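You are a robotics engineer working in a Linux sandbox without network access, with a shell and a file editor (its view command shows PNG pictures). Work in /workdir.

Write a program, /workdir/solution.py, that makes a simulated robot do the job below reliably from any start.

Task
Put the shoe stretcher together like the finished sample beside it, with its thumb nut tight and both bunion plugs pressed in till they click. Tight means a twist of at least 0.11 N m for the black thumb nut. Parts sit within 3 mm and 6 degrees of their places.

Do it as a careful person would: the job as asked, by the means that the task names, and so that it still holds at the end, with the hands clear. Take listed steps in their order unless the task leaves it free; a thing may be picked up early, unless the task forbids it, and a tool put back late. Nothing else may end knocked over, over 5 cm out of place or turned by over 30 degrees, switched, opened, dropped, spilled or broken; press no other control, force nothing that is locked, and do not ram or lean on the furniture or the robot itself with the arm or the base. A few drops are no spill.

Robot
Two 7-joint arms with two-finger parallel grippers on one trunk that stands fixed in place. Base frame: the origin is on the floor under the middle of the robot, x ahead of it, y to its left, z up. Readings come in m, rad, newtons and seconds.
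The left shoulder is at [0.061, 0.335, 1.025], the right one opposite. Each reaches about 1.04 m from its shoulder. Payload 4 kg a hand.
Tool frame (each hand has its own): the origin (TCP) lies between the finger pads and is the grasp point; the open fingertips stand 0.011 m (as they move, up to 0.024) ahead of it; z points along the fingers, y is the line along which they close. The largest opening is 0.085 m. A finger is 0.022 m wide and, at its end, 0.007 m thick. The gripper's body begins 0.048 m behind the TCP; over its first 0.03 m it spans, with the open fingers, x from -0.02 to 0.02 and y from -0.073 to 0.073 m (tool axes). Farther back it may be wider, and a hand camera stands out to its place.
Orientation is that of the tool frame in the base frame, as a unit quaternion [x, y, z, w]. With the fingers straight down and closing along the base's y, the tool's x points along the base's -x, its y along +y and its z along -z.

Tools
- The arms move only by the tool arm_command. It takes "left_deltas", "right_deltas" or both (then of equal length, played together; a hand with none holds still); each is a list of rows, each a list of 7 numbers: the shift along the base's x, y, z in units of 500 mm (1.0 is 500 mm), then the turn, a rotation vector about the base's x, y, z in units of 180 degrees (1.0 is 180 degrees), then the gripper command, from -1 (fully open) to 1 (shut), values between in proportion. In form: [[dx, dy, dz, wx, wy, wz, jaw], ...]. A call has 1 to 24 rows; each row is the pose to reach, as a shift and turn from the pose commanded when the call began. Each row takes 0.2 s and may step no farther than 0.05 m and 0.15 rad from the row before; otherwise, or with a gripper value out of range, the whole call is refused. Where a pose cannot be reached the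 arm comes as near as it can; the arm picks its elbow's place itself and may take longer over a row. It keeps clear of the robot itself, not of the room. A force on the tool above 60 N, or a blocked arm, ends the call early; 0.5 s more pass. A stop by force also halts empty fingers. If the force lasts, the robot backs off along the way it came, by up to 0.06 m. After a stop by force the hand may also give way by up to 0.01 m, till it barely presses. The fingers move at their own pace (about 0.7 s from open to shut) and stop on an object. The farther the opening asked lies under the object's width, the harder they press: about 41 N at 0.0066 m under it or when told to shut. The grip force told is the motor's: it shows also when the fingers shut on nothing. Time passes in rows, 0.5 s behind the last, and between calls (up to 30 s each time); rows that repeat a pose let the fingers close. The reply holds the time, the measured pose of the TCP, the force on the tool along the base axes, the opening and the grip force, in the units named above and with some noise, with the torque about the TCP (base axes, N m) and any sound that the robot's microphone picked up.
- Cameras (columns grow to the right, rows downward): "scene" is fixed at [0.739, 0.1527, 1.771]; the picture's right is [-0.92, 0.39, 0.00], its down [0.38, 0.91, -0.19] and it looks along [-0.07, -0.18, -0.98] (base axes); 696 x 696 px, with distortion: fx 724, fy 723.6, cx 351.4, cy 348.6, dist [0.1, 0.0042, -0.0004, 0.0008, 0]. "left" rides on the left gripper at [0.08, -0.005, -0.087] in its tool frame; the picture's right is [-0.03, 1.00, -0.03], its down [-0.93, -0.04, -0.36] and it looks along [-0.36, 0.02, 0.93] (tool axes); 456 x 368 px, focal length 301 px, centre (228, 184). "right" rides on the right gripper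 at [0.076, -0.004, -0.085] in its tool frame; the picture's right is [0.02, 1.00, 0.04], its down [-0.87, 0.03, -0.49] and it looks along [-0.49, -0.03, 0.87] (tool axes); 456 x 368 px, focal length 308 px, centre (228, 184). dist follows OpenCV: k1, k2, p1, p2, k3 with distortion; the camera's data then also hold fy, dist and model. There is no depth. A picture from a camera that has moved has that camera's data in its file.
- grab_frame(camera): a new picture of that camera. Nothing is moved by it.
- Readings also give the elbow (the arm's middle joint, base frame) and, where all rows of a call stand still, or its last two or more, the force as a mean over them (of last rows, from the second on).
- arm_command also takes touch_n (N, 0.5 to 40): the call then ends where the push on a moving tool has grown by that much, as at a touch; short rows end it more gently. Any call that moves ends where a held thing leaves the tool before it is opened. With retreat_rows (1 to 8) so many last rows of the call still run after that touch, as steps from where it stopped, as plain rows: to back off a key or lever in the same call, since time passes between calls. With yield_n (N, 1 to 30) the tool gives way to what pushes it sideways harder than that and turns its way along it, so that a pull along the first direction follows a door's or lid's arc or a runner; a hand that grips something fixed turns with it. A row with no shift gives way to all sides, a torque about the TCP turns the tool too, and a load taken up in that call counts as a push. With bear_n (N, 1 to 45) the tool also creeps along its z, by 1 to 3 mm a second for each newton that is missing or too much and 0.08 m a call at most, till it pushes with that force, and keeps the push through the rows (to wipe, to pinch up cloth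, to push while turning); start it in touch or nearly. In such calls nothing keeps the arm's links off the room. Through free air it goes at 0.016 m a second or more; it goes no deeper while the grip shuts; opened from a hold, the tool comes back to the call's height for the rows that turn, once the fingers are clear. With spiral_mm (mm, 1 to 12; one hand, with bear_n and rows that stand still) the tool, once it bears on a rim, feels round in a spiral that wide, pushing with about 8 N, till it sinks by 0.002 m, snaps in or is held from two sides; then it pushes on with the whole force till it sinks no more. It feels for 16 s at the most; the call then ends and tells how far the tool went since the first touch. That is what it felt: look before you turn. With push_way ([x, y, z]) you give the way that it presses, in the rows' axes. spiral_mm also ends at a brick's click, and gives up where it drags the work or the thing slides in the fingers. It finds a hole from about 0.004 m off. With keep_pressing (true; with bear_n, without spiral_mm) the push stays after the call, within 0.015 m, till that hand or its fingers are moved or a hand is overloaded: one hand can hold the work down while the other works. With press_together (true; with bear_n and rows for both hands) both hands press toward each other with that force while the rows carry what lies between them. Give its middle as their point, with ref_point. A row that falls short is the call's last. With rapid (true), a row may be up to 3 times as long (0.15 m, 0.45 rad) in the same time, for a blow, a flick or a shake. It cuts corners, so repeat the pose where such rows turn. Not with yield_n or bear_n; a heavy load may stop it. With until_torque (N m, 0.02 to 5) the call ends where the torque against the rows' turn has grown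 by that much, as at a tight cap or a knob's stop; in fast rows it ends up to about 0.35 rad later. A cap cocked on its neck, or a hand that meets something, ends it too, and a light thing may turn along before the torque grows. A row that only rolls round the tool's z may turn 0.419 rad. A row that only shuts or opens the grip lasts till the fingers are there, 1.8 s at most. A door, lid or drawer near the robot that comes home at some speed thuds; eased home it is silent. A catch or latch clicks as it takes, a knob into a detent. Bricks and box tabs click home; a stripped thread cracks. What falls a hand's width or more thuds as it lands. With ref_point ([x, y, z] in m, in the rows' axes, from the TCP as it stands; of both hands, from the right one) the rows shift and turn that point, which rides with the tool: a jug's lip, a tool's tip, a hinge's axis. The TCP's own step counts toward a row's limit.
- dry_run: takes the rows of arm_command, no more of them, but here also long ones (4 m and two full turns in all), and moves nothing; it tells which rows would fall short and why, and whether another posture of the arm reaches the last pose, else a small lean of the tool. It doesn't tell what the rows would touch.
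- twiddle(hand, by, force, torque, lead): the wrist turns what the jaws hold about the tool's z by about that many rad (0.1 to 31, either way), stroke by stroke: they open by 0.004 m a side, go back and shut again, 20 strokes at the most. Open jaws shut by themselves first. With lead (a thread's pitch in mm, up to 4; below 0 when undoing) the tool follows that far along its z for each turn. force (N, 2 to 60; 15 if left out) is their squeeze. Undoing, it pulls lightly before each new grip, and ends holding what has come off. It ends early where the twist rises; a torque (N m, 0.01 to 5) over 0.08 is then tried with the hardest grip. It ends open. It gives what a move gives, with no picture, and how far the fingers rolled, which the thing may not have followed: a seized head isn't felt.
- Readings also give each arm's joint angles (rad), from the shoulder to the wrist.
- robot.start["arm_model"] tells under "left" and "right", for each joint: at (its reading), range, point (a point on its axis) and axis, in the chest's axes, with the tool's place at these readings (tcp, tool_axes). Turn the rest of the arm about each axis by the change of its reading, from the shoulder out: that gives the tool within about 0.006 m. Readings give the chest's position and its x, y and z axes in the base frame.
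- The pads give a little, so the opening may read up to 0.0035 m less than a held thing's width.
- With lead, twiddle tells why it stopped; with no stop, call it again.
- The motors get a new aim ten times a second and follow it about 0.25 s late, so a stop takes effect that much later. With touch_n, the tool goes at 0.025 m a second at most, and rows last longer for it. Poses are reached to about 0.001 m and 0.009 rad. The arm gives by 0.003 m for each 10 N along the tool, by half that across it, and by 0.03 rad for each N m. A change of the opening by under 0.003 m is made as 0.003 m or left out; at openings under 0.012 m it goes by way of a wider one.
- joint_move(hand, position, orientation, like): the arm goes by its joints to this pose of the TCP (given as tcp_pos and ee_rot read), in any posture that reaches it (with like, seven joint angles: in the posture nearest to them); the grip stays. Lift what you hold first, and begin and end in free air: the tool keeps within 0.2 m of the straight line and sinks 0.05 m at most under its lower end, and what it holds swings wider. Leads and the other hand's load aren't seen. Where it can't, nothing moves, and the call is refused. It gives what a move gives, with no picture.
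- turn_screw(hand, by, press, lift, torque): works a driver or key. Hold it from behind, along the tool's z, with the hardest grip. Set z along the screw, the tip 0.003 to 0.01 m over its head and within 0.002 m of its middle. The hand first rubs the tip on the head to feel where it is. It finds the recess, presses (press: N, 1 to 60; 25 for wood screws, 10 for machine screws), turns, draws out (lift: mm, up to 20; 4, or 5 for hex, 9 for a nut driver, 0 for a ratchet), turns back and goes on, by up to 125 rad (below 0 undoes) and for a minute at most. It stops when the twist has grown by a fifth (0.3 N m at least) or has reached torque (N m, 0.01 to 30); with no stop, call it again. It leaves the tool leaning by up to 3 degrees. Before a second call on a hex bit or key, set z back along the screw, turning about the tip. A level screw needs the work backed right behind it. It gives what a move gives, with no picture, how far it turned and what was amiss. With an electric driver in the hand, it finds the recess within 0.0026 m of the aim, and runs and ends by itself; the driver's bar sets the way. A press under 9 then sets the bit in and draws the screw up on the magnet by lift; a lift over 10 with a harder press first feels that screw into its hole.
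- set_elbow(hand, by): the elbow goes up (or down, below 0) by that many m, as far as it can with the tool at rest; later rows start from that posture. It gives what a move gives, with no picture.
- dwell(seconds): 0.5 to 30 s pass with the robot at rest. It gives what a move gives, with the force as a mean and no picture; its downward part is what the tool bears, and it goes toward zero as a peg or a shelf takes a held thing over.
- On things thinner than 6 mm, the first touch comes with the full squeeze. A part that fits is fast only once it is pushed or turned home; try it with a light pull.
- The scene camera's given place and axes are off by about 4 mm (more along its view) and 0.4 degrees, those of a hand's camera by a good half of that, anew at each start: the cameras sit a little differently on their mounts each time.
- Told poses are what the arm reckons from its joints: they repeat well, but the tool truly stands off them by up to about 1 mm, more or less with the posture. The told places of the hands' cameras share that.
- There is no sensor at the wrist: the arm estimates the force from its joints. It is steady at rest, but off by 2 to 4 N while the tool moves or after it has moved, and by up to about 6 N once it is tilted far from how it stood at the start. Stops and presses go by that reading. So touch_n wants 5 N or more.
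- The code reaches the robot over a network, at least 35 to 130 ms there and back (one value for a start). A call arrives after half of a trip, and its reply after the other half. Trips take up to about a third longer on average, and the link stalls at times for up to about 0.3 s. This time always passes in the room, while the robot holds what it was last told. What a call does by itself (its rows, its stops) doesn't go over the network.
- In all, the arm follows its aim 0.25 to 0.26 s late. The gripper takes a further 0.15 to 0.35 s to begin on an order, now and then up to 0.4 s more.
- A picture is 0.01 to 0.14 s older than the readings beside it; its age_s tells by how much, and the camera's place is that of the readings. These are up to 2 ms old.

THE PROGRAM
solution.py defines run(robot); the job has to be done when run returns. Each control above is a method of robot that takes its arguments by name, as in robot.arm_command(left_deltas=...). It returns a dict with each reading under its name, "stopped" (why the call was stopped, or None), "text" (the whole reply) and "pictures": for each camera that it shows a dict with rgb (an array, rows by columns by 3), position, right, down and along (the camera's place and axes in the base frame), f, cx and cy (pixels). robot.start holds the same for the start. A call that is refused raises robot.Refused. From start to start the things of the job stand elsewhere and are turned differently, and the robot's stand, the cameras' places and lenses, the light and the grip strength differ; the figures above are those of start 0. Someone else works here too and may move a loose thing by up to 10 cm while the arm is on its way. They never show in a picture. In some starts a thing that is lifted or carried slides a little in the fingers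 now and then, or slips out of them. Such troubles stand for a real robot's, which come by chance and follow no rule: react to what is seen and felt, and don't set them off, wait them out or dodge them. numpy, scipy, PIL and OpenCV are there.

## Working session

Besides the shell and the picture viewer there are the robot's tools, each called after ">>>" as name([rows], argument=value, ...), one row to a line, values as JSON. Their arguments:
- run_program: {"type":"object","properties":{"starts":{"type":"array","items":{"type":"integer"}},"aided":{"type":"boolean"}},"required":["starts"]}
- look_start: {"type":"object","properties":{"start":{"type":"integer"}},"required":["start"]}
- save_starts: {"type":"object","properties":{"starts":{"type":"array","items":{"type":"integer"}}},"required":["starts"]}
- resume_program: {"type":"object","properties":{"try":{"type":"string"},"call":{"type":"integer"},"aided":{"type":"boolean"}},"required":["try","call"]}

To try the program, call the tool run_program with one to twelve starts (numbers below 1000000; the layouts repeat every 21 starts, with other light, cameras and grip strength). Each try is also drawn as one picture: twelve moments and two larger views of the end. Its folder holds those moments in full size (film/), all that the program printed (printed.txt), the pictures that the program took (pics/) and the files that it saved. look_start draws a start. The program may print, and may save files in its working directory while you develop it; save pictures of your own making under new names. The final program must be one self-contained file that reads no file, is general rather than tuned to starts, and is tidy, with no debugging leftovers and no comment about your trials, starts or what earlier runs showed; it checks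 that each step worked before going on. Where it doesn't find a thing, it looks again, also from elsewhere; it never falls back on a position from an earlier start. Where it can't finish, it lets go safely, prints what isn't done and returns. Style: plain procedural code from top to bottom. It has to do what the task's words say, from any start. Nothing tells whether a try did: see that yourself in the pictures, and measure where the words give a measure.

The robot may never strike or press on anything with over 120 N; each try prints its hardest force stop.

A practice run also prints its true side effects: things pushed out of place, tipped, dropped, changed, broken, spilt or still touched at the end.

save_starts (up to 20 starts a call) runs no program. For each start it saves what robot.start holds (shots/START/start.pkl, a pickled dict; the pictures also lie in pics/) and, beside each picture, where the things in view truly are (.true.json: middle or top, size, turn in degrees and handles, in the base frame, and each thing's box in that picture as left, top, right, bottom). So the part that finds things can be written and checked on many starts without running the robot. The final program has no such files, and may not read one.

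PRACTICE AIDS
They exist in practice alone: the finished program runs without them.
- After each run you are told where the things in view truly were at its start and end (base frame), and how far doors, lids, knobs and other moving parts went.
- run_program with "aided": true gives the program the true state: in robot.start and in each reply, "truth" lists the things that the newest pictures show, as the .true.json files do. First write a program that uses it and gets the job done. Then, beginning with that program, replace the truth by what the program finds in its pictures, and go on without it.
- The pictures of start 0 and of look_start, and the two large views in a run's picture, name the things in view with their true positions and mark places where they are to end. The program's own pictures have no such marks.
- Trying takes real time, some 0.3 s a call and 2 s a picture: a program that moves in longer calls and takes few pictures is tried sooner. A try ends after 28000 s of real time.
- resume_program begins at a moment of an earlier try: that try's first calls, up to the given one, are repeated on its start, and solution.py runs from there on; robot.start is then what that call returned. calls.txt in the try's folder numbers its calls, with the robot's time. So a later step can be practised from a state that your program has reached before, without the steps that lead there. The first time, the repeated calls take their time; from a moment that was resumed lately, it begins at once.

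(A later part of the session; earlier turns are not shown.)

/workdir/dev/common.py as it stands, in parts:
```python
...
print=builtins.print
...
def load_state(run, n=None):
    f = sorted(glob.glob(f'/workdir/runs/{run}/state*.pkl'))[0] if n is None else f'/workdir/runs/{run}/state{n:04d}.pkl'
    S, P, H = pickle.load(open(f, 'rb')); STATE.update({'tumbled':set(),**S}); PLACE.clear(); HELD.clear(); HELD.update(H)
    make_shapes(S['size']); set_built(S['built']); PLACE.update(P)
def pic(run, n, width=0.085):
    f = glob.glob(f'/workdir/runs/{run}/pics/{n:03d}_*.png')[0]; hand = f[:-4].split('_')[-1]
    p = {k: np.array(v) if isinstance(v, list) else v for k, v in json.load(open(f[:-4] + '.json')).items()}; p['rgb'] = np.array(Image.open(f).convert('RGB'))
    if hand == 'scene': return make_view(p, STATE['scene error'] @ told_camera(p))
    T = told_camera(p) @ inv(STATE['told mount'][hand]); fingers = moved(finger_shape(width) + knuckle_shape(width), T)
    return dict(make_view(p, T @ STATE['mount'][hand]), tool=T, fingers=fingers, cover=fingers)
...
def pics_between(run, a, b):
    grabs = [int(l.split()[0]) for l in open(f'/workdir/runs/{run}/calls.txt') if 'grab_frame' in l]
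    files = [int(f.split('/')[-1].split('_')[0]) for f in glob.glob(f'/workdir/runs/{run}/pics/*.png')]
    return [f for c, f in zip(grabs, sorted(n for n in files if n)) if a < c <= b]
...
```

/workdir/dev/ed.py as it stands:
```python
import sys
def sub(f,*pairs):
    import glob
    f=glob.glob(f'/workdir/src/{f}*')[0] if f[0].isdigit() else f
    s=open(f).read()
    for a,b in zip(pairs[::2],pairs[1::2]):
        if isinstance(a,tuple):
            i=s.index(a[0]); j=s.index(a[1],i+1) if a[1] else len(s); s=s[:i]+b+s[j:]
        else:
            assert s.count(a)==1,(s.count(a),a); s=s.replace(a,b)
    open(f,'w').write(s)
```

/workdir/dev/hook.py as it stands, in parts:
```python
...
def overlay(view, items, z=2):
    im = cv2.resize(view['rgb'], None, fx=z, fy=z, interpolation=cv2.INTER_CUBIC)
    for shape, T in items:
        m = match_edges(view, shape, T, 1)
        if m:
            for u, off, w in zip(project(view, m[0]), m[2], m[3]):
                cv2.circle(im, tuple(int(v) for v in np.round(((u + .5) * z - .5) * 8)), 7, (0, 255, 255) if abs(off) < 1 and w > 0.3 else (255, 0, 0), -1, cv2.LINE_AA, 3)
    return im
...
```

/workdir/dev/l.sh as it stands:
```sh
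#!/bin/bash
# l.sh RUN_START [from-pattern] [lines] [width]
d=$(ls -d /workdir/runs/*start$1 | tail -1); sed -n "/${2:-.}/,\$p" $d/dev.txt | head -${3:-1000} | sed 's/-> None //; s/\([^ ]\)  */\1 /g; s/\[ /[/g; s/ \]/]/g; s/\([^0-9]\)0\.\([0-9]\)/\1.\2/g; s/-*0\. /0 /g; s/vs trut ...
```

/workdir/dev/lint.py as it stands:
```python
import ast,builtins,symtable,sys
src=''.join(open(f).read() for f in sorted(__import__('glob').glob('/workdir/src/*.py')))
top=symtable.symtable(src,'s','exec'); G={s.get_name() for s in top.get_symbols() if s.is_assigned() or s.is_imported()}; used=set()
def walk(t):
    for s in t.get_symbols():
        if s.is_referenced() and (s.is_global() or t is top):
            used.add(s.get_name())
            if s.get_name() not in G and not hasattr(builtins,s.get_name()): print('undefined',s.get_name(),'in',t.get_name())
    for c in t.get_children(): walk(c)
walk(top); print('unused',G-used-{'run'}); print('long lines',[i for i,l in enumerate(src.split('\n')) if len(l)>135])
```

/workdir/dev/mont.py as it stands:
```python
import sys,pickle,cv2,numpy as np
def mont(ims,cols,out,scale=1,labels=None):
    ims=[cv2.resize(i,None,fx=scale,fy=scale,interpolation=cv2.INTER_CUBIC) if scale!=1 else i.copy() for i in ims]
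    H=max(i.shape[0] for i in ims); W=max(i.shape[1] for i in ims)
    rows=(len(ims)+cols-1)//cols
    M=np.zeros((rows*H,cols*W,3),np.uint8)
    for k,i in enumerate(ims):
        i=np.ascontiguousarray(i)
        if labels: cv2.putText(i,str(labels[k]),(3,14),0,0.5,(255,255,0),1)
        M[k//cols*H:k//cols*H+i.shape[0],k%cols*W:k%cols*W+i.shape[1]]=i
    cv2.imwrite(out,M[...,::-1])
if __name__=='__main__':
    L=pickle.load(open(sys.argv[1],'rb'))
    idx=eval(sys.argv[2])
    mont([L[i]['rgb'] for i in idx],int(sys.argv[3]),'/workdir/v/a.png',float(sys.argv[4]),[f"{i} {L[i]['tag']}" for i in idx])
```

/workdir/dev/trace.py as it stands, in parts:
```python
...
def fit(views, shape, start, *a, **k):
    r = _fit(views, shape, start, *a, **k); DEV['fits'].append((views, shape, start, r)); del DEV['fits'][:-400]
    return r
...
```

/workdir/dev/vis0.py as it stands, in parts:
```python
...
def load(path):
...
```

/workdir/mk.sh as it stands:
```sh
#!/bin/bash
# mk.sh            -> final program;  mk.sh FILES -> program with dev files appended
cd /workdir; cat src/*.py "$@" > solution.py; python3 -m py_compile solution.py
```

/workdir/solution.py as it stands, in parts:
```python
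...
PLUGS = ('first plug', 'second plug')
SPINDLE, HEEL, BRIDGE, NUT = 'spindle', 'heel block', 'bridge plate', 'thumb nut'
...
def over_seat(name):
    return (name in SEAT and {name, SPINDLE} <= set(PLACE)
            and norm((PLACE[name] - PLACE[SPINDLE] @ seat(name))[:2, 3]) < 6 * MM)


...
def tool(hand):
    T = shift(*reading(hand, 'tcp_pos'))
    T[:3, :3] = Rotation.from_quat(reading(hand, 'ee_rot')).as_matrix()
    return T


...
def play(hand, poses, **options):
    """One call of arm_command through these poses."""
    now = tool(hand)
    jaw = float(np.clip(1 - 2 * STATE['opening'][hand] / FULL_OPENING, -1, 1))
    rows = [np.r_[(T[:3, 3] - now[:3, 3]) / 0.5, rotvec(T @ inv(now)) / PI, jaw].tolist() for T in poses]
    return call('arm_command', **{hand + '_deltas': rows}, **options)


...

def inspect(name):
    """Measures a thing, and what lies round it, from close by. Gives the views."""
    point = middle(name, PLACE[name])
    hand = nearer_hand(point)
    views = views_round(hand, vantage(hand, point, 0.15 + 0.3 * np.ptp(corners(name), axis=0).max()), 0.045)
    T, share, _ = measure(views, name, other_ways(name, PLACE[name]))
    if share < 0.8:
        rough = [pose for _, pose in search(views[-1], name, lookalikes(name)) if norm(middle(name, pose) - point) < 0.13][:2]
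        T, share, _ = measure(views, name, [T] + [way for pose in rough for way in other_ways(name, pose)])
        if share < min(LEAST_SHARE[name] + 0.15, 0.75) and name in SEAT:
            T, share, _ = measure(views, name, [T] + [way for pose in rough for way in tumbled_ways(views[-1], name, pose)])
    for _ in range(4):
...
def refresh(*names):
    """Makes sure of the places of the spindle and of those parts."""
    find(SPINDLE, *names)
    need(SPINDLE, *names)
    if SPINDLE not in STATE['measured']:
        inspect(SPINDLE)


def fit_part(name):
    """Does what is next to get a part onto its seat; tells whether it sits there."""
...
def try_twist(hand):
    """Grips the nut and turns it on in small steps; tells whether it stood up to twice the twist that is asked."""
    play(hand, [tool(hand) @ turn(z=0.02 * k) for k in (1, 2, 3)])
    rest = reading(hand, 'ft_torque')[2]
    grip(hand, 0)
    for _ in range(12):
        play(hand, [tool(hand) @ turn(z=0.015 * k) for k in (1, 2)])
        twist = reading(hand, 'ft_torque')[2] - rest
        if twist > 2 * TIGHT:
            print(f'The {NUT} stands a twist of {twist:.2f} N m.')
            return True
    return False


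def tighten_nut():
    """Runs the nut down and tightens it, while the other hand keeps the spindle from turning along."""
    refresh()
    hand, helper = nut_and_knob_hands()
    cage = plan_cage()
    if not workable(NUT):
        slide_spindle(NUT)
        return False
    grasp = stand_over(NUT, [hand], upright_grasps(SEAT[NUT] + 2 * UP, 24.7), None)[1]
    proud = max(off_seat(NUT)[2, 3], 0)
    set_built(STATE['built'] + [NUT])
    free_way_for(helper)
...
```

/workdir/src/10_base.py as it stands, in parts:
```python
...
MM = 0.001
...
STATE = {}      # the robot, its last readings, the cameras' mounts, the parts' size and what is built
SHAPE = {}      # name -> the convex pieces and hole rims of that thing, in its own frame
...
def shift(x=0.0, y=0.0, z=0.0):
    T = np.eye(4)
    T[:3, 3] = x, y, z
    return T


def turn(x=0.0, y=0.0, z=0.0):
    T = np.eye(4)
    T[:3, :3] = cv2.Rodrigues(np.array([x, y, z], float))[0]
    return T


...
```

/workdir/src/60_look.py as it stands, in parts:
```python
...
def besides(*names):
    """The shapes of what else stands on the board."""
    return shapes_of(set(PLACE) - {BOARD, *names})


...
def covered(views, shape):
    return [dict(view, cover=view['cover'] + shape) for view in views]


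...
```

```bash
cd /workdir && cat > /tmp/t.py <<'EOF'
exec(open('/workdir/dev/common.py').read())
run='026_start47'; name='long toe block'
load_state(run, 16)
T=shift(.778,-.2843,.722)@turn(z=np.radians(75.8))
ims=[]
for n in pics_between(run,17,23)+pics_between(run,53,59):
    v=pic(run,n); r=fit(covered([v],besides(name)),SHAPE[name],T,[3*MM]*3+[0,0,.05])
    print(n, round(r[1],2), ((r[0]-T)[:3,3]/MM).round(1), json.load(open(glob.glob(f'/workdir/runs/{run}/pics/{n:03d}_*t.json')[0])).get('age_s'), (v['T'][:3,3]/MM).round())
    ims.append(overlay(v,[(SHAPE[name],T)],1))
mont(ims,3,'/workdir/v/a.png')
EOF
python /tmp/t.py; sed -n '15,26p' runs/026_start47/calls.txt
```

```text
22 0.92 [ 0.2 -0.1  0.1] 0.037 [ 624. -241.  873.]
25 0.9 [ 0.3 -0.4 -0.4] 0.049 [ 681. -175.  873.]
27 0.93 [-0.4 -0.  -0.9] 0.048 [ 652. -209.  873.]
68 0.92 [ 0.1 -0.3 -0.1] 0.035 [ 625. -242.  874.]
70 0.89 [ 0.2 -0.3 -0.1] 0.023 [ 681. -174.  872.]
73 0.93 [ 0.  -0.2 -0.2] 0.032 [ 653. -208.  873.]
15 38.1 s grab_frame
16 46.1 s grab_frame
17 46.6 s grab_frame
18 50.2 s arm_command
19 50.3 s grab_frame
20 51.8 s arm_command
21 51.9 s grab_frame
22 53.1 s arm_command
23 53.2 s grab_frame
24 68.6 s arm_command
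25 68.7 s grab_frame
26 72.2 s arm_command
```

View /workdir/v/a.png

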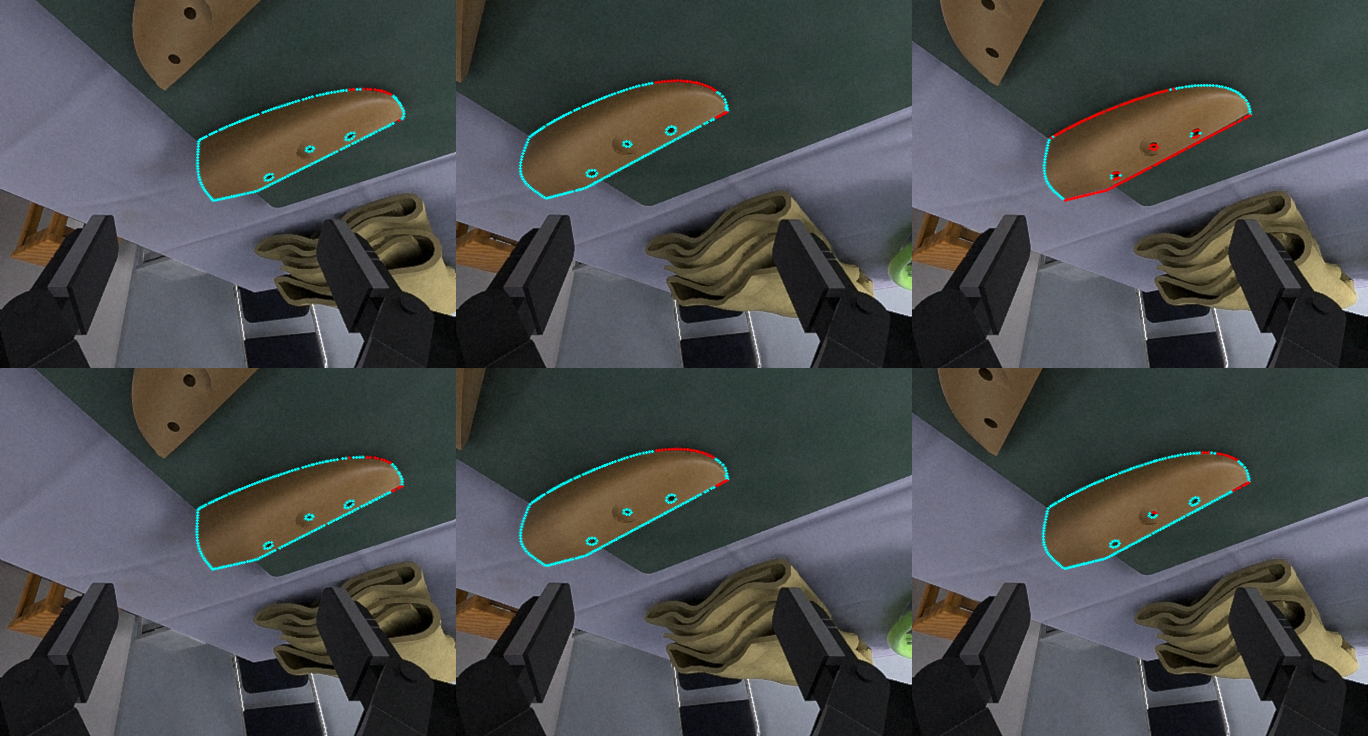

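```bash
cd /workdir && dev/l.sh 42 'fit_part(long toe block) #46' 32 200; dev/l.sh 49 'fit_part(thumb nut) #252' 40 200
```

```text
fit_part(long) #46 t=88.2
 inspect(long) #49 t=93.4
  measure(long) -> ([617.3 -249.5 735.3] r[0 0 90.4], .8958, 1) share .90 moved [.1 0 -.1] r[0 0 -.1] o010
  measure(long) -> ([617.3 -249.5 735.3] r[0 0 90.4], .8984, 1) share .90 moved [0 .1 2.4] r[.4 -.1 0.] o011
 inspect -> .
 take(right, long, G<[14.2 9.8 28.5] r[-173.2 0 48.9] c1.4 o54>) #56 t=101.2
  lower 8N -> False left [-.6 0 -.8] dF [-.2 -2. -.1] #68
 take share .81 moved [-.2 -.1 -.3] r[0 0 .6] o012
 put_on(right, G<[14.2 9.8 28.5] r[-173.2 0 48.9] c1.4 o54>, [54.3 14.1 2.7] r[0 0 0.]) #72 t=125.4
  check_hold(right) share .68 moved [-.5 .2 .1] r[-.3 .2 .3] o013
  check_hold(right) share .67 moved [-.2 0 .3] r[-.2 .5 -0.] o014
  sight_spindle(long) share .71 moved [-3.6 3. -.2] r[0 0 -.2] o015
   miss [0 -.4 50.6]
  lower 10N -> False left [.3 -.2 -.3] dF [-2.1 1. 2.1] #81
  check_hold(right) share .75 moved [0 -.2 .4] r[-.1 .6 .3] o016
  sight_spindle(long) share .69 moved [-.9 -.4 0.] r[0 0 .1] o017
   miss [1.2 3. 22.5]
  lower 7N -> True left [.4 .1 23.6] dF [-.4 -.5 1.8] #87
  check_hold(right) share .75 moved [-.2 .1 .1] r[-.3 .3 -.2] o018
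  sight_spindle(long) share .66 moved [.1 -.1 0.] r[0 0 .1] o019
   miss [-.5 .5 20.7]
  check_hold(right) share .76 moved [0 0 0.] r[-.1 .1 0.] o020
  sight_spindle(long) share .68 moved [.2 0 -0.] r[0 0 0.] o021
   miss [-1.2 -.1 23.3]
  lower 7N -> True left [.4 -.6 5.7] dF [.3 -1.5 1.2] #95
  check_hold(right) share .70 moved [.1 -.1 -.4] r[-.1 .1 .2] o022
  sight_spindle(long) share .70 moved [-1.4 -.1 0.] r[0 0 0.] o023
   miss [1.8 .5 2.4]
 off_seat(long) #98 t=162.9
  sight_spindle(long) share .69 moved [2.5 .6 .2] r[0 0 0.] o024
 off_seat -> [-.1 .2 1.] r[.6 -.3 -.6] share .94 moved [-.1 .2 -11.3] r[.6 -.3 -.6] o025
fit_part -> True
fit_part(thumb nut) #252 t=446.7
 note_missing() +thumb nut [537. 42.]
 inspect(thumb nut) #253 t=446.7
  measure(thumb nut) -> ([537.2 42.5 722.4] r[0 0 -94.1], .7516, 1) share .79 moved [-1. -.3 -.9] r[-1.8 1.3 .9] o060
  measure(thumb nut) -> ([537.3 42.2 722.3] r[-1. 4.6 152.6], .8316, 1) share .83 moved [1.8 1.1 4.2] r[3.1 1.5 .1] o061
  measure(thumb nut) -> ([537.1 42.2 722.5] r[-.8 4.8 153.], .8385, 1) share .84 moved [-2. -1. .2] r[.2 -.1 .5] o062
 inspect -> .
 take(right, thumb nut, G<[0 0 26.1] r[0 180 0.] c.4 o42>) #260 t=455.3
 take -> RAISED share .09 moved [-.5 1.3 -0.] r[0 0 -0.] o063
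fit_part -> RAISED
thumb nut: the thumb nut has been moved
clear_hands() #270 t=475.4
fit_part(thumb nut) #272 t=481.0
 forget_moved() -thumb nut
 note_missing() +thumb nut [616. 29.]
 inspect(thumb nut) #273 t=481.0
  measure(thumb nut) -> ([616.5 30.4 722.5] r[-1.9 -2.8 -95.], .8665, 1) share .87 moved [-1.2 .1 -.8] r[.7 -2.9 .1] o064
  measure(thumb nut) -> ([616.5 30.4 722.6] r[-2.1 -2.4 -81.9], .868, 1) share .87 moved [0 -.1 0.] r[-.7 0 1.] o065
 inspect -> .
 take(right, thumb nut, G<[0 0 27.1] r[0 -162.8 -0.] c.7 o42>) #280 t=489.4
  lower 8N -> False left [.1 -.1 -0.] dF [.9 .4 .7] #296
 take share .76 moved [1.6 .2 .2] r[0 0 0.] o066
 put_on(right, G<[0 0 27.1] r[0 -162.8 -0.] c.7 o42>, [0 0 50.7] r[0 0 -75.]) #300 t=523.9
  check_hold(right) share .62 moved [-.2 -.1 .1] r[0 0 -0.] o067
  check_hold(right) share .65 moved [1.1 -.1 .1] r[0 -.1 -0.] o068
  sight_spindle(thumb nut) share .74 moved [2.6 1.8 .3] r[0 0 .1] o069
   miss [.5 -.8 8.8]
  lower 10N -> False left [.6 -.4 0.] dF [-.5 1.5 1.4] #311
  check_hold(right) share .70 moved [1.1 0 .1] r[0 -.3 -0.] o070
  sight_spindle(thumb nut) share .73 moved [-.2 .3 -0.] r[0 0 -0.] o071
   miss [.5 .3 16.5]
  lower 7N -> True left [0 -.1 7.] dF [2.5 .2 .7] #317
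  check_hold(right) share .55 moved [1.2 0 -0.] r[0 -.1 -0.] o072
  sight_spindle(thumb nut) share .72 moved [.4 0 -0.] r[0 0 0.] o073
   miss [-.4 0 3.9]
 off_seat(thumb nut) #320 t=548.0
  sight_spindle(thumb nut) share .56 moved [-.1 .3 .3] r[0 0 -0.] o074
 off_seat -> [.1 0 6.6] r[-.3 -1.4 .3] share .68 moved [.1 0 2.4] r[-.3 -1.4 .3] o075
fit_part -> True
tighten_nut() #328 t=565.8
```

```bash
cd /workdir && cat > /tmp/e.py <<'EOF'
exec(open('dev/ed.py').read())
sub('70', """    inspect(name)
    carry, direct =""", """    inspect(name)
    if name in PLUGS and over_seat(name):
        return
    carry, direct =""",
"""    refresh()
    hand, helper""", """    if NUT not in STATE['built'] and not fit_part(NUT):
        return False
    refresh()
    hand, helper""",
"""    for _ in range(12):
        play(hand, [tool(hand) @ turn(z=0.015 * k) for k in (1, 2)])""",
"""    for _ in range(18):
        play(hand, [tool(hand) @ turn(z=0.01 * k) for k in (1, 2)])""")
EOF
python /tmp/e.py; ./mk.sh && python dev/lint.py; cat src/10_base.py; sed -n 1,60p src/30_fit.py; grep -n -i "start [0-9]\|trial\|debug\|earlier\|open(\|truth" solution.py; wc solution.py
```

```text
unused set()
long lines []
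"""Puts a shoe stretcher together: toe blocks, heel, bridge plate, thumb nut and two bunion plugs."""
import functools
import itertools

import cv2
import numpy as np
from numpy.linalg import inv, norm
from scipy.interpolate import PchipInterpolator
from scipy.ndimage import maximum_filter1d
from scipy.spatial import ConvexHull
from scipy.spatial.transform import Rotation

MM = 0.001
PI = np.pi
UP = np.array([0.0, 0.0, 1.0])
DOWN = np.diag([-1.0, 1.0, -1.0, 1.0])      # fingers straight down, camera toward the robot
SIDE = {'left': 1, 'right': -1}
UPPER_ARM, FOREARM, WRIST_TO_TCP = 0.4208, 0.3143, 0.3095
FULL_OPENING = 0.085
TIGHT = 0.11    # N m

STATE = {}      # the robot, its last readings, the cameras' mounts, the parts' size and what is built
SHAPE = {}      # name -> the convex pieces and hole rims of that thing, in its own frame
PLACE = {}      # name -> the pose of that thing in the base frame, as last seen
HELD = {}       # hand -> the name of the part in it and that part's pose in the tool frame


class Trouble(Exception):
    """A step did not work."""


# ---------------------------------------------------------------- poses (4 x 4 matrices)

def unit(v):
    return np.asarray(v, float) / (norm(v, axis=-1, keepdims=True) + 1e-12)


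def wrap(angle):
    return (angle + PI) % (2 * PI) - PI


def shift(x=0.0, y=0.0, z=0.0):
    T = np.eye(4)
    T[:3, 3] = x, y, z
    return T


def turn(x=0.0, y=0.0, z=0.0):
    T = np.eye(4)
    T[:3, :3] = cv2.Rodrigues(np.array([x, y, z], float))[0]
    return T


def at(T, point):
    """The pose T, moved to that point."""
    return shift(*(point - T[:3, 3])) @ T


def put(T, points):
    return np.asarray(points) @ T[:3, :3].T + T[:3, 3]


def rotvec(T):
    return Rotation.from_matrix(T[:3, :3]).as_rotvec()


def between(a, b):
    """The shortest turn from direction a to direction b, as a rotation vector."""
    c = np.array([a[1] * b[2] - a[2] * b[1], a[2] * b[0] - a[0] * b[2], a[0] * b[1] - a[1] * b[0]])
    return unit(c) * np.arctan2(norm(c), np.dot(a, b))


def heading(T):
    return np.arctan2(T[1, 0], T[0, 0])


def apart(A, B):
    return norm(A[:3, 3] - B[:3, 3])


def tilt(T):
    return np.arccos(np.clip(T[2, 2], -1, 1))


# ---------------------------------------------------------------- fitting shapes to pictures

COLOUR_AXES = np.array([[1 / 3, 1 / 3, 1 / 3], [1.6, -1.6, 0], [0.5, 0.5, -1]], np.float32).T


def told_camera(picture):
    T = shift(*picture['position'])
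    T[:3, :3] = Rotation.from_matrix(np.array([picture['right'], picture['down'], picture['along']]).T).as_matrix()
    return T


def make_view(picture, T):
    """A picture with its camera's pose and the shapes that are known to be in the way.

    light is linear; tint is logarithmic: red less green, blue less green, and brightness.
    """
    rgb = picture['rgb'].astype(np.float32)
    red, green, blue = cv2.split(np.log(cv2.GaussianBlur(rgb, (0, 0), 0.9) + 8))
    return dict(picture, T=T, light=cv2.GaussianBlur((rgb / 255) ** 2.2, (0, 0), 0.6), cover=[],
                tint=np.dstack([red - green, blue - green, (red + green + blue) / 3]))


def project(view, points):
    c = (np.asarray(points) - view['T'][:3, 3]) @ view['T'][:3, :3]
    depth = np.maximum(c[..., 2], 1e-3)
    x, y = c[..., 0] / depth, c[..., 1] / depth
    if view.get('dist') is not None:
        k1, k2, p1, p2, k3 = view['dist']
        r = np.minimum(x * x + y * y, 1.0)
        gain = 1 + r * (k1 + r * (k2 + r * k3))
        x, y = x * gain + 2 * p1 * x * y + p2 * (r + 2 * x * x), y * gain + p1 * (r + 2 * y * y) + 2 * p2 * x * y
    return np.stack([view['f'] * x + view['cx'] - 0.5, view.get('fy', view['f']) * y + view['cy'] - 0.5], -1)


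def in_picture(view, pixels, border=3):
    rows, columns = view['rgb'].shape[:2]
    return np.all((pixels > border) & (pixels < np.array([columns, rows]) - 1 - border), -1)


def read_pixels(image, pixels):
    pixels = pixels.astype(np.float32)
    return cv2.remap(image, pixels[..., 0], pixels[..., 1], cv2.INTER_LINEAR, borderMode=cv2.BORDER_REPLICATE)


def hidden(points, eye, shape, margin):
    """Which points the shape, grown by the margin, hides from the eye."""
    result = np.zeros(len(points), bool)
    rays = (points - eye) / norm(points - eye, axis=1, keepdims=True)
    for piece in shape:
        middle = piece['v'].mean(0)
        radius = norm(piece['v'] - middle, axis=1).max() + abs(margin)
        near = np.sum((middle - eye) ** 2) - (rays @ (middle - eye)) ** 2 < radius ** 2
        if 'planes' in piece and near.any():
            planes = piece['planes']
            a = points[near] @ planes[:, :3].T + planes[:, 3] - margin
            b = planes[:, :3] @ eye + planes[:, 3] - margin
            t = a / (a - b + 1e-15)
            enters = np.where(a > 0, np.where(b > 0, 2, t), 0).max(1)
            result[near] |= enters < np.where((a <= 0) & (b > 0), t, 1).min(1)
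    return result
 1775 11599 85593 solution.py
```

>>> run_program(starts=[1021,2104,3157,4212,5264,6317,7368,8419,9470,10500,11551,12602])

```text
start 1021: the program ran to its end; ended at 1201 s after 604 calls; force stops 0; side effects: none; picture: runs/027_start1021/film.png
truly, at the start (base frame, m): stretcher spindle middle [0.684, 0.067, 0.764], turned -98.0 degrees; long toe block middle [0.652, -0.172, 0.752], turned 91.0 degrees; short toe block middle [0.751, -0.179, 0.752], turned 45.0 degrees; brass bridge plate middle [0.57, 0.198, 0.737], turned 179.0 degrees; heel block middle [0.586, 0.401, 0.757], turned 94.0 degrees; black thumb nut middle [0.529, 0.113, 0.739], turned -75.0 degrees; white bunion plug middle [0.6, 0.044, 0.74], turned -79.0 degrees; white bunion plug middle [0.552, -0.019, 0.74], turned 139.0 degrees; stretcher work board middle [0.693, 0.083, 0.732], turned -86.0 degrees; finished sample stretcher middle [0.798, 0.28, 0.765], turned -86.0 degrees
truly, at the end (base frame, m): stretcher spindle middle [0.685, 0.065, 0.764], turned -98.0 degrees; long toe block middle [0.693, -0.047, 0.756], turned -98.0 degrees; short toe block middle [0.647, -0.036, 0.756], turned -98.0 degrees; brass bridge plate middle [0.677, 0.006, 0.78], turned -98.0 degrees; heel block middle [0.693, 0.126, 0.757], turned -99.0 degrees; black thumb nut middle [0.677, 0.005, 0.791], turned -115.0 degrees; white bunion plug middle [0.647, -0.048, 0.767], turned -139.0 degrees; white bunion plug middle [0.69, -0.053, 0.767], turned -46.0 degrees
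truly, parts that move: white left trainer tongue turns from 0 (shut) to 150 (open) degrees: 108.6 at the start, 108.6 to 108.6 on the way, 108.6 at the end
heel block: the heel block has slipped out of the left hand
bridge plate: the bridge plate has slipped out of the left hand
The thumb nut stands a twist of 0.30 N m.
The first plug has clicked home.
The second plug has clicked home.
The shoe stretcher is put together.

start 2104: the program ran to its end; ended at 1575 s after 814 calls; force stops 0; side effects: none; picture: runs/027_start2104/film.png
truly, at the start (base frame, m): stretcher spindle middle [0.678, -0.087, 0.757], turned -87.0 degrees; long toe block middle [0.767, -0.145, 0.745], turned -86.0 degrees; short toe block middle [0.886, -0.146, 0.745], turned 52.0 degrees; brass bridge plate middle [0.66, 0.272, 0.729], turned -26.0 degrees; heel block middle [0.685, 0.35, 0.75], turned 117.0 degrees; black thumb nut middle [0.614, 0.236, 0.72], turned 45.0 degrees; white bunion plug middle [0.627, 0.114, 0.724], turned 175.0 degrees; white bunion plug middle [0.728, 0.075, 0.733], turned -44.0 degrees
truly, at the end (base frame, m): stretcher spindle middle [0.705, -0.095, 0.757], turned -76.0 degrees; long toe block middle [0.757, -0.199, 0.749], turned -75.0 degrees; short toe block middle [0.709, -0.206, 0.749], turned -76.0 degrees; brass bridge plate middle [0.721, -0.155, 0.774], turned -76.0 degrees; heel block middle [0.689, -0.034, 0.75], turned -76.0 degrees; black thumb nut middle [0.721, -0.156, 0.785], turned -1.0 degrees; white bunion plug middle [0.714, -0.217, 0.759], turned -124.0 degrees; white bunion plug middle [0.756, -0.206, 0.76], turned -79.0 degrees
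truly, parts that move: white left trainer tongue turns from 0 (shut) to 150 (open) degrees: 133.1 at the start, 133.1 to 133.1 on the way, 133.1 at the end
The thumb nut stands a twist of 0.35 N m.
The thumb nut stands a twist of 0.30 N m.
The first plug has clicked home.
The second plug has clicked home.
The shoe stretcher is put together.

start 3157: the program ran to its end; ended at 1169 s after 575 calls; force stops 0; side effects: none; picture: runs/027_start3157/film.png
truly, at the start (base frame, m): stretcher spindle middle [0.697, -0.071, 0.754], turned -100.0 degrees; long toe block middle [0.596, -0.347, 0.742], turned 91.0 degrees; short toe block middle [0.707, -0.339, 0.742], turned -107.0 degrees; brass bridge plate middle [0.587, 0.072, 0.727], turned 173.0 degrees; heel block middle [0.595, 0.165, 0.747], turned 100.0 degrees; black thumb nut middle [0.536, 0.042, 0.729], turned -32.0 degrees; white bunion plug middle [0.571, -0.075, 0.73], turned -60.0 degrees; white bunion plug middle [0.496, -0.199, 0.719], turned 106.0 degrees; stretcher work board middle [0.686, -0.066, 0.722], turned -95.0 degrees; finished sample stretcher middle [0.82, 0.113, 0.755], turned -95.0 degrees
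truly, at the end (base frame, m): stretcher spindle middle [0.697, -0.068, 0.754], turned -100.0 degrees; long toe block middle [0.702, -0.181, 0.746], turned -99.0 degrees; short toe block middle [0.655, -0.168, 0.746], turned -100.0 degrees; brass bridge plate middle [0.686, -0.128, 0.77], turned 80.0 degrees; heel block middle [0.707, -0.009, 0.747], turned -100.0 degrees; black thumb nut middle [0.686, -0.128, 0.781], turned 59.0 degrees; white bunion plug middle [0.698, -0.187, 0.757], turned -157.0 degrees; white bunion plug middle [0.655, -0.18, 0.757], turned -111.0 degrees
truly, parts that move: white left trainer tongue turns from 0 (shut) to 150 (open) degrees: 146.7 at the start, 146.7 to 146.7 on the way, 146.7 at the end
short toe block: the short toe block has been moved
The thumb nut stands a twist of 0.32 N m.
The first plug has clicked home.
The second plug has clicked home.
The shoe stretcher is put together.

start 4212: the program ran to its end; ended at 1096 s after 552 calls; force stops 0; side effects: none; picture: runs/027_start4212/film.png
truly, at the start (base frame, m): stretcher spindle middle [0.668, -0.046, 0.76], turned -93.0 degrees; long toe block middle [0.581, -0.292, 0.748], turned -104.0 degrees; short toe block middle [0.696, -0.297, 0.748], turned 85.0 degrees; brass bridge plate middle [0.537, 0.145, 0.732], turned -30.0 degrees; heel block middle [0.629, 0.269, 0.752], turned -27.0 degrees; black thumb nut middle [0.593, 0.016, 0.734], turned -89.0 degrees; white bunion plug middle [0.473, -0.055, 0.724], turned 55.0 degrees; white bunion plug middle [0.488, -0.17, 0.735], turned -168.0 degrees; stretcher work board middle [0.66, -0.003, 0.727], turned -94.0 degrees
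truly, at the end (base frame, m): stretcher spindle middle [0.668, -0.046, 0.76], turned -93.0 degrees; long toe block middle [0.686, -0.159, 0.751], turned -93.0 degrees; short toe block middle [0.637, -0.152, 0.751], turned -93.0 degrees; brass bridge plate middle [0.664, -0.108, 0.776], turned -93.0 degrees; heel block middle [0.671, 0.016, 0.752], turned -93.0 degrees; black thumb nut middle [0.664, -0.108, 0.787], turned 90.0 degrees; white bunion plug middle [0.639, -0.163, 0.762], turned -104.0 degrees; white bunion plug middle [0.683, -0.166, 0.762], turned -126.0 degrees
truly, parts that move: white left trainer tongue turns from 0 (shut) to 150 (open) degrees: 136.9 at the start, 136.9 to 136.9 on the way, 136.9 at the end
The thumb nut stands a twist of 0.31 N m.
The first plug has clicked home.
The second plug has clicked home.
The shoe stretcher is put together.

start 5264: the program ran to its end; ended at 1218 s after 605 calls; force stops 0; side effects: none; picture: runs/027_start5264/film.png
truly, at the start (base frame, m): stretcher spindle middle [0.678, 0.003, 0.756], turned -92.0 degrees; long toe block middle [0.76, -0.278, 0.744], turned -53.0 degrees; short toe block middle [0.648, -0.242, 0.744], turned 134.0 degrees; brass bridge plate middle [0.552, 0.156, 0.728], turned 168.0 degrees; heel block middle [0.594, 0.046, 0.749], turned -16.0 degrees; black thumb nut middle [0.518, -0.001, 0.73], turned 4.0 degrees; white bunion plug middle [0.547, -0.076, 0.731], turned 90.0 degrees; white bunion plug middle [0.552, -0.113, 0.731], turned -96.0 degrees; stretcher work board middle [0.684, 0.021, 0.723], turned -86.0 degrees; finished sample stretcher middle [0.79, 0.223, 0.757], turned -86.0 degrees
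truly, at the end (base frame, m): stretcher spindle middle [0.679, 0.004, 0.756], turned -92.0 degrees; long toe block middle [0.7, -0.11, 0.748], turned -92.0 degrees; short toe block middle [0.651, -0.104, 0.748], turned -92.0 degrees; brass bridge plate middle [0.677, -0.059, 0.772], turned 87.0 degrees; heel block middle [0.68, 0.065, 0.749], turned -92.0 degrees; black thumb nut middle [0.677, -0.059, 0.783], turned 132.0 degrees; white bunion plug middle [0.697, -0.117, 0.758], turned -148.0 degrees; white bunion plug middle [0.653, -0.116, 0.758], turned 135.0 degrees; green brush pot middle [0.732, 0.51, 0.756], turned 64.0 degrees
truly, parts that move: white left trainer tongue turns from 0 (shut) to 150 (open) degrees: 108.6 at the start, 108.6 to 108.6 on the way, 108.6 at the end
long toe block: the long toe block has been moved
The thumb nut stands a twist of 0.37 N m.
The first plug has clicked home.
The second plug has clicked home.
The shoe stretcher is put together.

start 6317: the program ran to its end; ended at 1236 s after 587 calls; force stops 0; side effects: none; picture: runs/027_start6317/film.png
truly, at the start (base frame, m): stretcher spindle middle [0.685, -0.043, 0.756], turned -106.0 degrees; long toe block middle [0.593, -0.273, 0.744], turned 124.0 degrees; short toe block middle [0.732, -0.291, 0.744], turned -88.0 degrees; brass bridge plate middle [0.56, 0.11, 0.728], turned -24.0 degrees; heel block middle [0.64, 0.237, 0.749], turned -20.0 degrees; black thumb nut middle [0.492, 0.112, 0.719], turned -175.0 degrees; white bunion plug middle [0.576, -0.031, 0.732], turned 66.0 degrees; white bunion plug middle [0.511, -0.175, 0.732], turned -157.0 degrees; stretcher work board middle [0.672, -0.022, 0.723], turned -94.0 degrees
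truly, at the end (base frame, m): stretcher spindle middle [0.66, -0.102, 0.756], turned -95.0 degrees; long toe block middle [0.674, -0.218, 0.748], turned -95.0 degrees; short toe block middle [0.626, -0.209, 0.748], turned -96.0 degrees; brass bridge plate middle [0.654, -0.165, 0.773], turned -95.0 degrees; heel block middle [0.665, -0.04, 0.749], turned -95.0 degrees; black thumb nut middle [0.654, -0.165, 0.784], turned 136.0 degrees; white bunion plug middle [0.627, -0.221, 0.759], turned 123.0 degrees; white bunion plug middle [0.672, -0.224, 0.759], turned -152.0 degrees
truly, parts that move: white left trainer tongue turns from 0 (shut) to 150 (open) degrees: 101.8 at the start, 101.8 to 101.8 on the way, 101.8 at the end
heel block: the heel block has slipped out of the left hand
The thumb nut stands a twist of 0.31 N m.
The first plug has clicked home.
The second plug has clicked home.
The shoe stretcher is put together.

start 7368: the program ran to its end; ended at 1153 s after 545 calls; force stops 0; side effects: none; picture: runs/027_start7368/film.png
truly, at the start (base frame, m): stretcher spindle middle [0.684, -0.015, 0.765], turned -99.0 degrees; long toe block middle [0.618, -0.277, 0.753], turned 62.0 degrees; short toe block middle [0.746, -0.253, 0.753], turned -24.0 degrees; brass bridge plate middle [0.548, 0.14, 0.737], turned -179.0 degrees; heel block middle [0.59, 0.282, 0.758], turned -131.0 degrees; black thumb nut middle [0.508, 0.007, 0.739], turned -124.0 degrees; white bunion plug middle [0.615, -0.111, 0.74], turned -131.0 degrees; white bunion plug middle [0.521, -0.191, 0.74], turned 56.0 degrees
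truly, at the end (base frame, m): stretcher spindle middle [0.684, -0.017, 0.765], turned -98.0 degrees; long toe block middle [0.692, -0.134, 0.757], turned -99.0 degrees; short toe block middle [0.643, -0.122, 0.757], turned -98.0 degrees; brass bridge plate middle [0.675, -0.079, 0.782], turned 82.0 degrees; heel block middle [0.693, 0.046, 0.758], turned -98.0 degrees; black thumb nut middle [0.675, -0.079, 0.793], turned 103.0 degrees; white bunion plug middle [0.644, -0.134, 0.768], turned -71.0 degrees; white bunion plug middle [0.688, -0.14, 0.768], turned -47.0 degrees
truly, parts that move: white left trainer tongue turns from 0 (shut) to 150 (open) degrees: 139.3 at the start, 139.3 to 139.3 on the way, 139.3 at the end
The thumb nut stands a twist of 0.40 N m.
The first plug has clicked home.
The second plug has clicked home.
The shoe stretcher is put together.

start 8419: the program ran to its end; ended at 1127 s after 527 calls; force stops 0; side effects: none; picture: runs/027_start8419/film.png
truly, at the start (base frame, m): stretcher spindle middle [0.666, -0.103, 0.769], turned -89.0 degrees; long toe block middle [0.674, -0.364, 0.757], turned 160.0 degrees; short toe block middle [0.551, -0.366, 0.757], turned 101.0 degrees; brass bridge plate middle [0.558, 0.038, 0.742], turned -174.0 degrees; heel block middle [0.607, 0.156, 0.762], turned -177.0 degrees; black thumb nut middle [0.526, -0.077, 0.744], turned 1.0 degrees; white bunion plug middle [0.468, -0.112, 0.734], turned 122.0 degrees; white bunion plug middle [0.458, -0.211, 0.734], turned 71.0 degrees; stretcher work board middle [0.661, -0.092, 0.737], turned -96.0 degrees
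truly, at the end (base frame, m): stretcher spindle middle [0.663, -0.104, 0.769], turned -90.0 degrees; long toe block middle [0.687, -0.215, 0.761], turned -90.0 degrees; short toe block middle [0.639, -0.21, 0.761], turned -90.0 degrees; brass bridge plate middle [0.663, -0.165, 0.785], turned 91.0 degrees; heel block middle [0.662, -0.044, 0.762], turned -90.0 degrees; black thumb nut middle [0.663, -0.165, 0.796], turned -38.0 degrees; white bunion plug middle [0.685, -0.221, 0.772], turned -102.0 degrees; white bunion plug middle [0.641, -0.221, 0.772], turned -102.0 degrees
truly, parts that move: white left trainer tongue turns from 0 (shut) to 150 (open) degrees: 114.5 at the start, 114.5 to 114.5 on the way, 114.5 at the end
The thumb nut stands a twist of 0.32 N m.
The first plug has clicked home.
The second plug has clicked home.
The shoe stretcher is put together.

start 9470: the program ran to its end; ended at 1221 s after 588 calls; force stops 0; side effects: none; picture: runs/027_start9470/film.png
truly, at the start (base frame, m): stretcher spindle middle [0.756, -0.183, 0.76], turned -99.0 degrees; long toe block middle [0.765, -0.422, 0.748], turned 58.0 degrees; short toe block middle [0.657, -0.415, 0.748], turned 27.0 degrees; brass bridge plate middle [0.667, 0.022, 0.732], turned 172.0 degrees; heel block middle [0.748, 0.122, 0.753], turned -33.0 degrees; black thumb nut middle [0.579, -0.097, 0.723], turned 124.0 degrees; white bunion plug middle [0.598, -0.136, 0.736], turned -87.0 degrees; white bunion plug middle [0.562, -0.255, 0.724], turned -133.0 degrees
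truly, at the end (base frame, m): stretcher spindle middle [0.703, -0.175, 0.76], turned -89.0 degrees; long toe block middle [0.729, -0.287, 0.752], turned -89.0 degrees; short toe block middle [0.68, -0.284, 0.752], turned -89.0 degrees; brass bridge plate middle [0.704, -0.237, 0.776], turned 91.0 degrees; heel block middle [0.701, -0.113, 0.753], turned -89.0 degrees; black thumb nut middle [0.704, -0.237, 0.787], turned 11.0 degrees; white bunion plug middle [0.727, -0.294, 0.763], turned -155.0 degrees; white bunion plug middle [0.683, -0.295, 0.763], turned -108.0 degrees
truly, parts that move: white left trainer tongue turns from 0 (shut) to 150 (open) degrees: 117.1 at the start, 117.1 to 117.1 on the way, 117.1 at the end
long toe block: the long toe block has slid in the fingers
short toe block: the short toe block has slipped out of the right hand
The thumb nut stands a twist of 0.37 N m.
The first plug has clicked home.
The second plug has clicked home.
The shoe stretcher is put together.

start 10500: the program ran to its end; ended at 1269 s after 629 calls; force stops 0; side effects: none; picture: runs/027_start10500/film.png
truly, at the start (base frame, m): stretcher spindle middle [0.749, 0.02, 0.766], turned -90.0 degrees; long toe block middle [0.783, -0.242, 0.754], turned 47.0 degrees; short toe block middle [0.687, -0.264, 0.754], turned -124.0 degrees; brass bridge plate middle [0.632, 0.167, 0.739], turned 93.0 degrees; heel block middle [0.643, 0.321, 0.759], turned -108.0 degrees; black thumb nut middle [0.597, 0.091, 0.741], turned -158.0 degrees; white bunion plug middle [0.61, -0.013, 0.742], turned -176.0 degrees; white bunion plug middle [0.66, -0.172, 0.742], turned -24.0 degrees; stretcher work board middle [0.735, 0.017, 0.733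], turned -89.0 degrees; finished sample stretcher middle [0.851, 0.207, 0.767], turned -89.0 degrees
truly, at the end (base frame, m): stretcher spindle middle [0.698, 0.029, 0.766], turned -96.0 degrees; long toe block middle [0.709, -0.083, 0.758], turned -97.0 degrees; short toe block middle [0.662, -0.073, 0.758], turned -96.0 degrees; brass bridge plate middle [0.691, -0.031, 0.781], turned 83.0 degrees; heel block middle [0.704, 0.089, 0.759], turned -96.0 degrees; black thumb nut middle [0.691, -0.031, 0.792], turned -28.0 degrees; white bunion plug middle [0.663, -0.084, 0.768], turned -86.0 degrees; white bunion plug middle [0.706, -0.089, 0.768], turned -44.0 degrees
truly, parts that move: white left trainer tongue turns from 0 (shut) to 150 (open) degrees: 105.2 at the start, 105.2 to 105.2 on the way, 105.2 at the end
The thumb nut stands a twist of 0.26 N m.
The first plug has clicked home.
The second plug has clicked home.
The shoe stretcher is put together.

start 11551: the program ran to its end; ended at 1203 s after 620 calls; force stops 0; side effects: none; picture: runs/027_start11551/film.png
truly, at the start (base frame, m): stretcher spindle middle [0.746, -0.082, 0.758], turned -105.0 degrees; long toe block middle [0.762, -0.333, 0.746], turned 61.0 degrees; short toe block middle [0.663, -0.312, 0.746], turned -82.0 degrees; brass bridge plate middle [0.643, 0.095, 0.731], turned 176.0 degrees; heel block middle [0.695, 0.202, 0.751], turned 44.0 degrees; black thumb nut middle [0.709, 0.054, 0.733], turned -84.0 degrees; white bunion plug middle [0.652, -0.069, 0.734], turned 151.0 degrees; white bunion plug middle [0.657, -0.189, 0.734], turned -132.0 degrees; stretcher work board middle [0.752, -0.061, 0.725], turned -95.0 degrees;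 finished sample stretcher middle [0.887, 0.119, 0.759], turned -95.0 degrees
truly, at the end (base frame, m): stretcher spindle middle [0.745, -0.084, 0.758], turned -105.0 degrees; long toe block middle [0.739, -0.197, 0.75], turned -105.0 degrees; short toe block middle [0.694, -0.18, 0.75], turned -105.0 degrees; brass bridge plate middle [0.729, -0.143, 0.774], turned 74.0 degrees; heel block middle [0.761, -0.024, 0.751], turned -105.0 degrees; black thumb nut middle [0.729, -0.143, 0.785], turned -167.0 degrees; white bunion plug middle [0.735, -0.203, 0.76], turned -116.0 degrees; white bunion plug middle [0.693, -0.191, 0.76], turned -158.0 degrees
truly, parts that move: white left trainer tongue turns from 0 (shut) to 150 (open) degrees: 132 at the start, 132 to 132 on the way, 132 at the end
heel block: the heel block has slipped out of the right hand
The thumb nut stands a twist of 0.35 N m.
first plug: the first plug has been moved
The first plug has clicked home.
The second plug has clicked home.
The shoe stretcher is put together.

start 12602: the program ran to its end; ended at 1126 s after 579 calls; force stops 0; side effects: none; picture: runs/027_start12602/film.png
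truly, at the start (base frame, m): stretcher spindle middle [0.725, -0.059, 0.76], turned -97.0 degrees; long toe block middle [0.774, -0.348, 0.748], turned 160.0 degrees; short toe block middle [0.626, -0.294, 0.748], turned 105.0 degrees; brass bridge plate middle [0.632, 0.119, 0.732], turned 173.0 degrees; heel block middle [0.764, 0.195, 0.753], turned -134.0 degrees; black thumb nut middle [0.595, 0.086, 0.734], turned -2.0 degrees; white bunion plug middle [0.575, -0.064, 0.735], turned -106.0 degrees; white bunion plug middle [0.585, -0.121, 0.735], turned 62.0 degrees; stretcher work board middle [0.739, -0.041, 0.727], turned -96.0 degrees; finished sample stretcher middle [0.881, 0.141, 0.761], turned -96.0 degrees
truly, at the end (base frame, m): stretcher spindle middle [0.724, -0.061, 0.76], turned -97.0 degrees; long toe block middle [0.733, -0.177, 0.752], turned -97.0 degrees; short toe block middle [0.685, -0.167, 0.752], turned -97.0 degrees; brass bridge plate middle [0.715, -0.124, 0.776], turned 83.0 degrees; heel block middle [0.732, 0.002, 0.753], turned -97.0 degrees; black thumb nut middle [0.716, -0.123, 0.788], turned 169.0 degrees; white bunion plug middle [0.685, -0.179, 0.763], turned 134.0 degrees; white bunion plug middle [0.73, -0.184, 0.762], turned -178.0 degrees
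truly, parts that move: white left trainer tongue turns from 0 (shut) to 150 (open) degrees: 126.7 at the start, 126.7 to 126.7 on the way, 126.7 at the end
long toe block: the long toe block has been moved
The thumb nut stands a twist of 0.34 N m.
The first plug has clicked home.
The second plug has clicked home.
The shoe stretcher is put together.
```

```bash
cd /workdir && ls runs/027_start2104 runs/027_start2104/film; ls runs/027_start2104/pics | tail -4; grep -n "twiddle" runs/027_start2104/calls.txt; cat runs/027_start2104/printed.txt
```

```text
runs/027_start2104:
calls.txt
film
film.png
pics
printed.txt
solution.py

runs/027_start2104/film:
00_0s.png
01_56s.png
02_129s.png
03_192s.png
04_294s.png
05_426s.png
06_611s.png
07_738s.png
08_980s.png
09_1153s.png
10_1424s.png
11_1575s.png
862_right.json
862_right.png
864_right.json
864_right.png
451:451 823.0 s twiddle
452:452 883.2 s twiddle
453:453 936.3 s twiddle
506:506 1052.5 s twiddle
The thumb nut stands a twist of 0.35 N m.
The thumb nut stands a twist of 0.30 N m.
The first plug has clicked home.
The second plug has clicked home.
The shoe stretcher is put together.
```

View /workdir/runs/027_start2104/film.png

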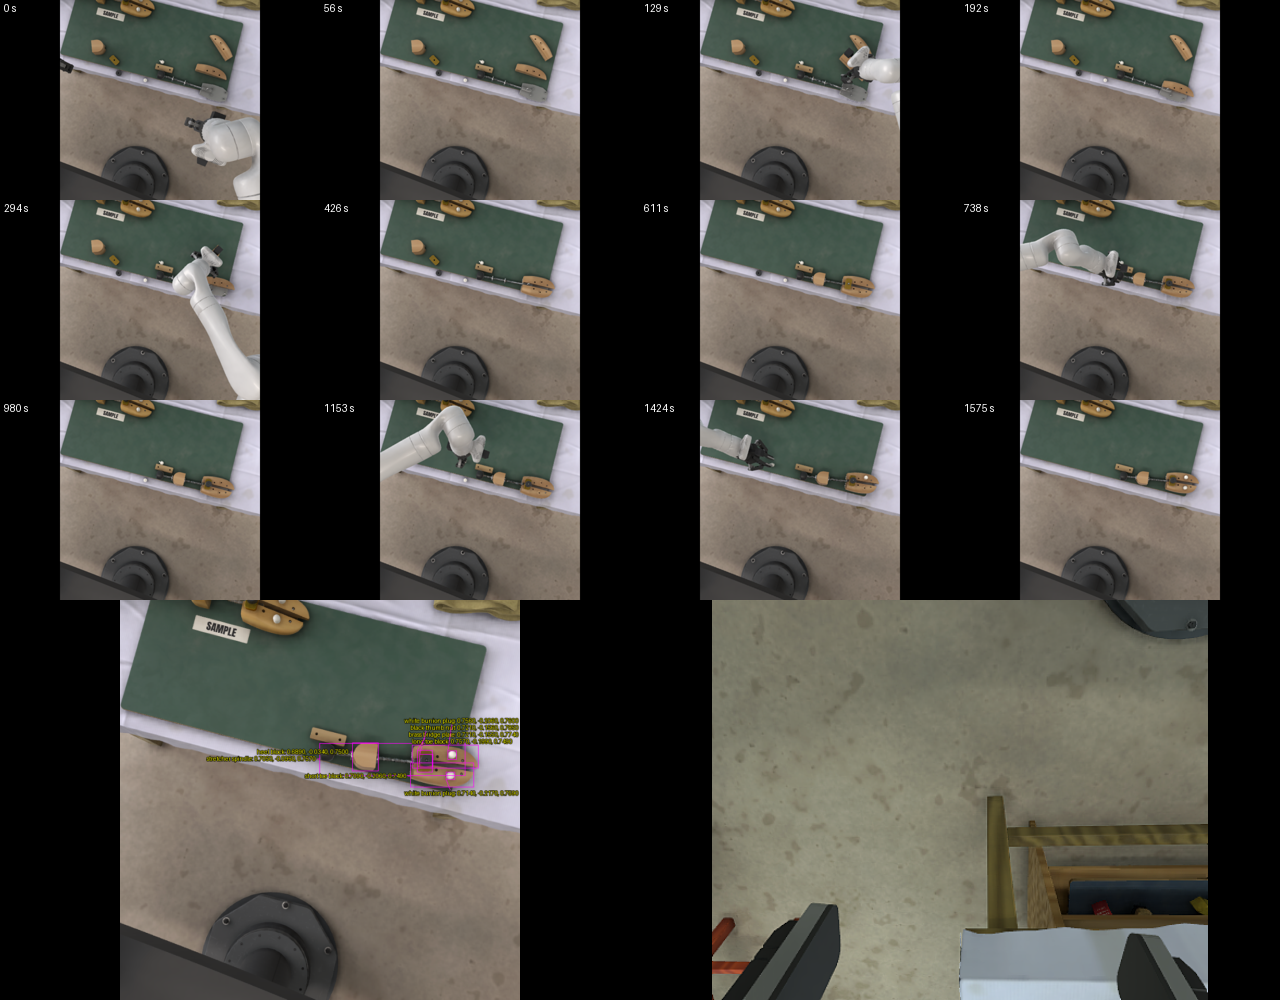

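```bash
cd /workdir && sed -n '453,482p;506,530p' runs/027_start2104/calls.txt | awk '{printf "%s:%s ", $1, substr($4,1,1)}'; cat > /tmp/t.py <<'EOF'
exec(open('/workdir/dev/common.py').read())
run='027_start2104'
load_state('025_start46', 377)
def raw(n,hand):
    f=f'/workdir/runs/{run}/pics/{n:03d}_{hand}'
    p = {k: np.array(v) if isinstance(v, list) else v for k, v in json.load(open(f+'.json')).items()}; p['rgb'] = np.array(Image.open(f+'.png').convert('RGB')); return p
first=pics_between(run,0,6); print(first,[glob.glob(f'/workdir/runs/{run}/pics/{n:03d}_*.png')[0][-9:] for n in first], sorted(raw(first[0],'left')))
print([(n,glob.glob(f'/workdir/runs/{run}/pics/{n:03d}_*.png')[0][-9:]) for n in pics_between(run,453,482)+pics_between(run,506,530)])
EOF
python /tmp/t.py
```

```text
453:t 454:a 455:a 456:a 457:a 458:a 459:a 460:a 461:a 462:a 463:a 464:a 465:a 466:a 467:g 468:a 469:g 470:a 471:a 472:g 473:a 474:g 475:a 476:g 477:a 478:g 479:a 480:g 481:a 482:a 506:t 507:a 508:a 509:a 510:a 511:a 512:a 513:a 514:a 515:a 516:a 517:a 518:a 519:a 520:a 521:g 522:a 523:g 524:a 525:g 526:a 527:a 528:g 529:a 530:a [4, 7, 8] ['_left.png', 'right.png', 'scene.png'] ['age_s', 'along', 'cx', 'cy', 'down', 'f', 'position', 'rgb', 'right']
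[(512, 'right.png'), (514, 'right.png'), (517, 'right.png'), (519, 'scene.png'), (521, 'right.png'), (523, 'right.png'), (525, 'right.png'), (567, 'right.png'), (569, 'right.png'), (571, 'right.png'), (575, 'scene.png')]
```

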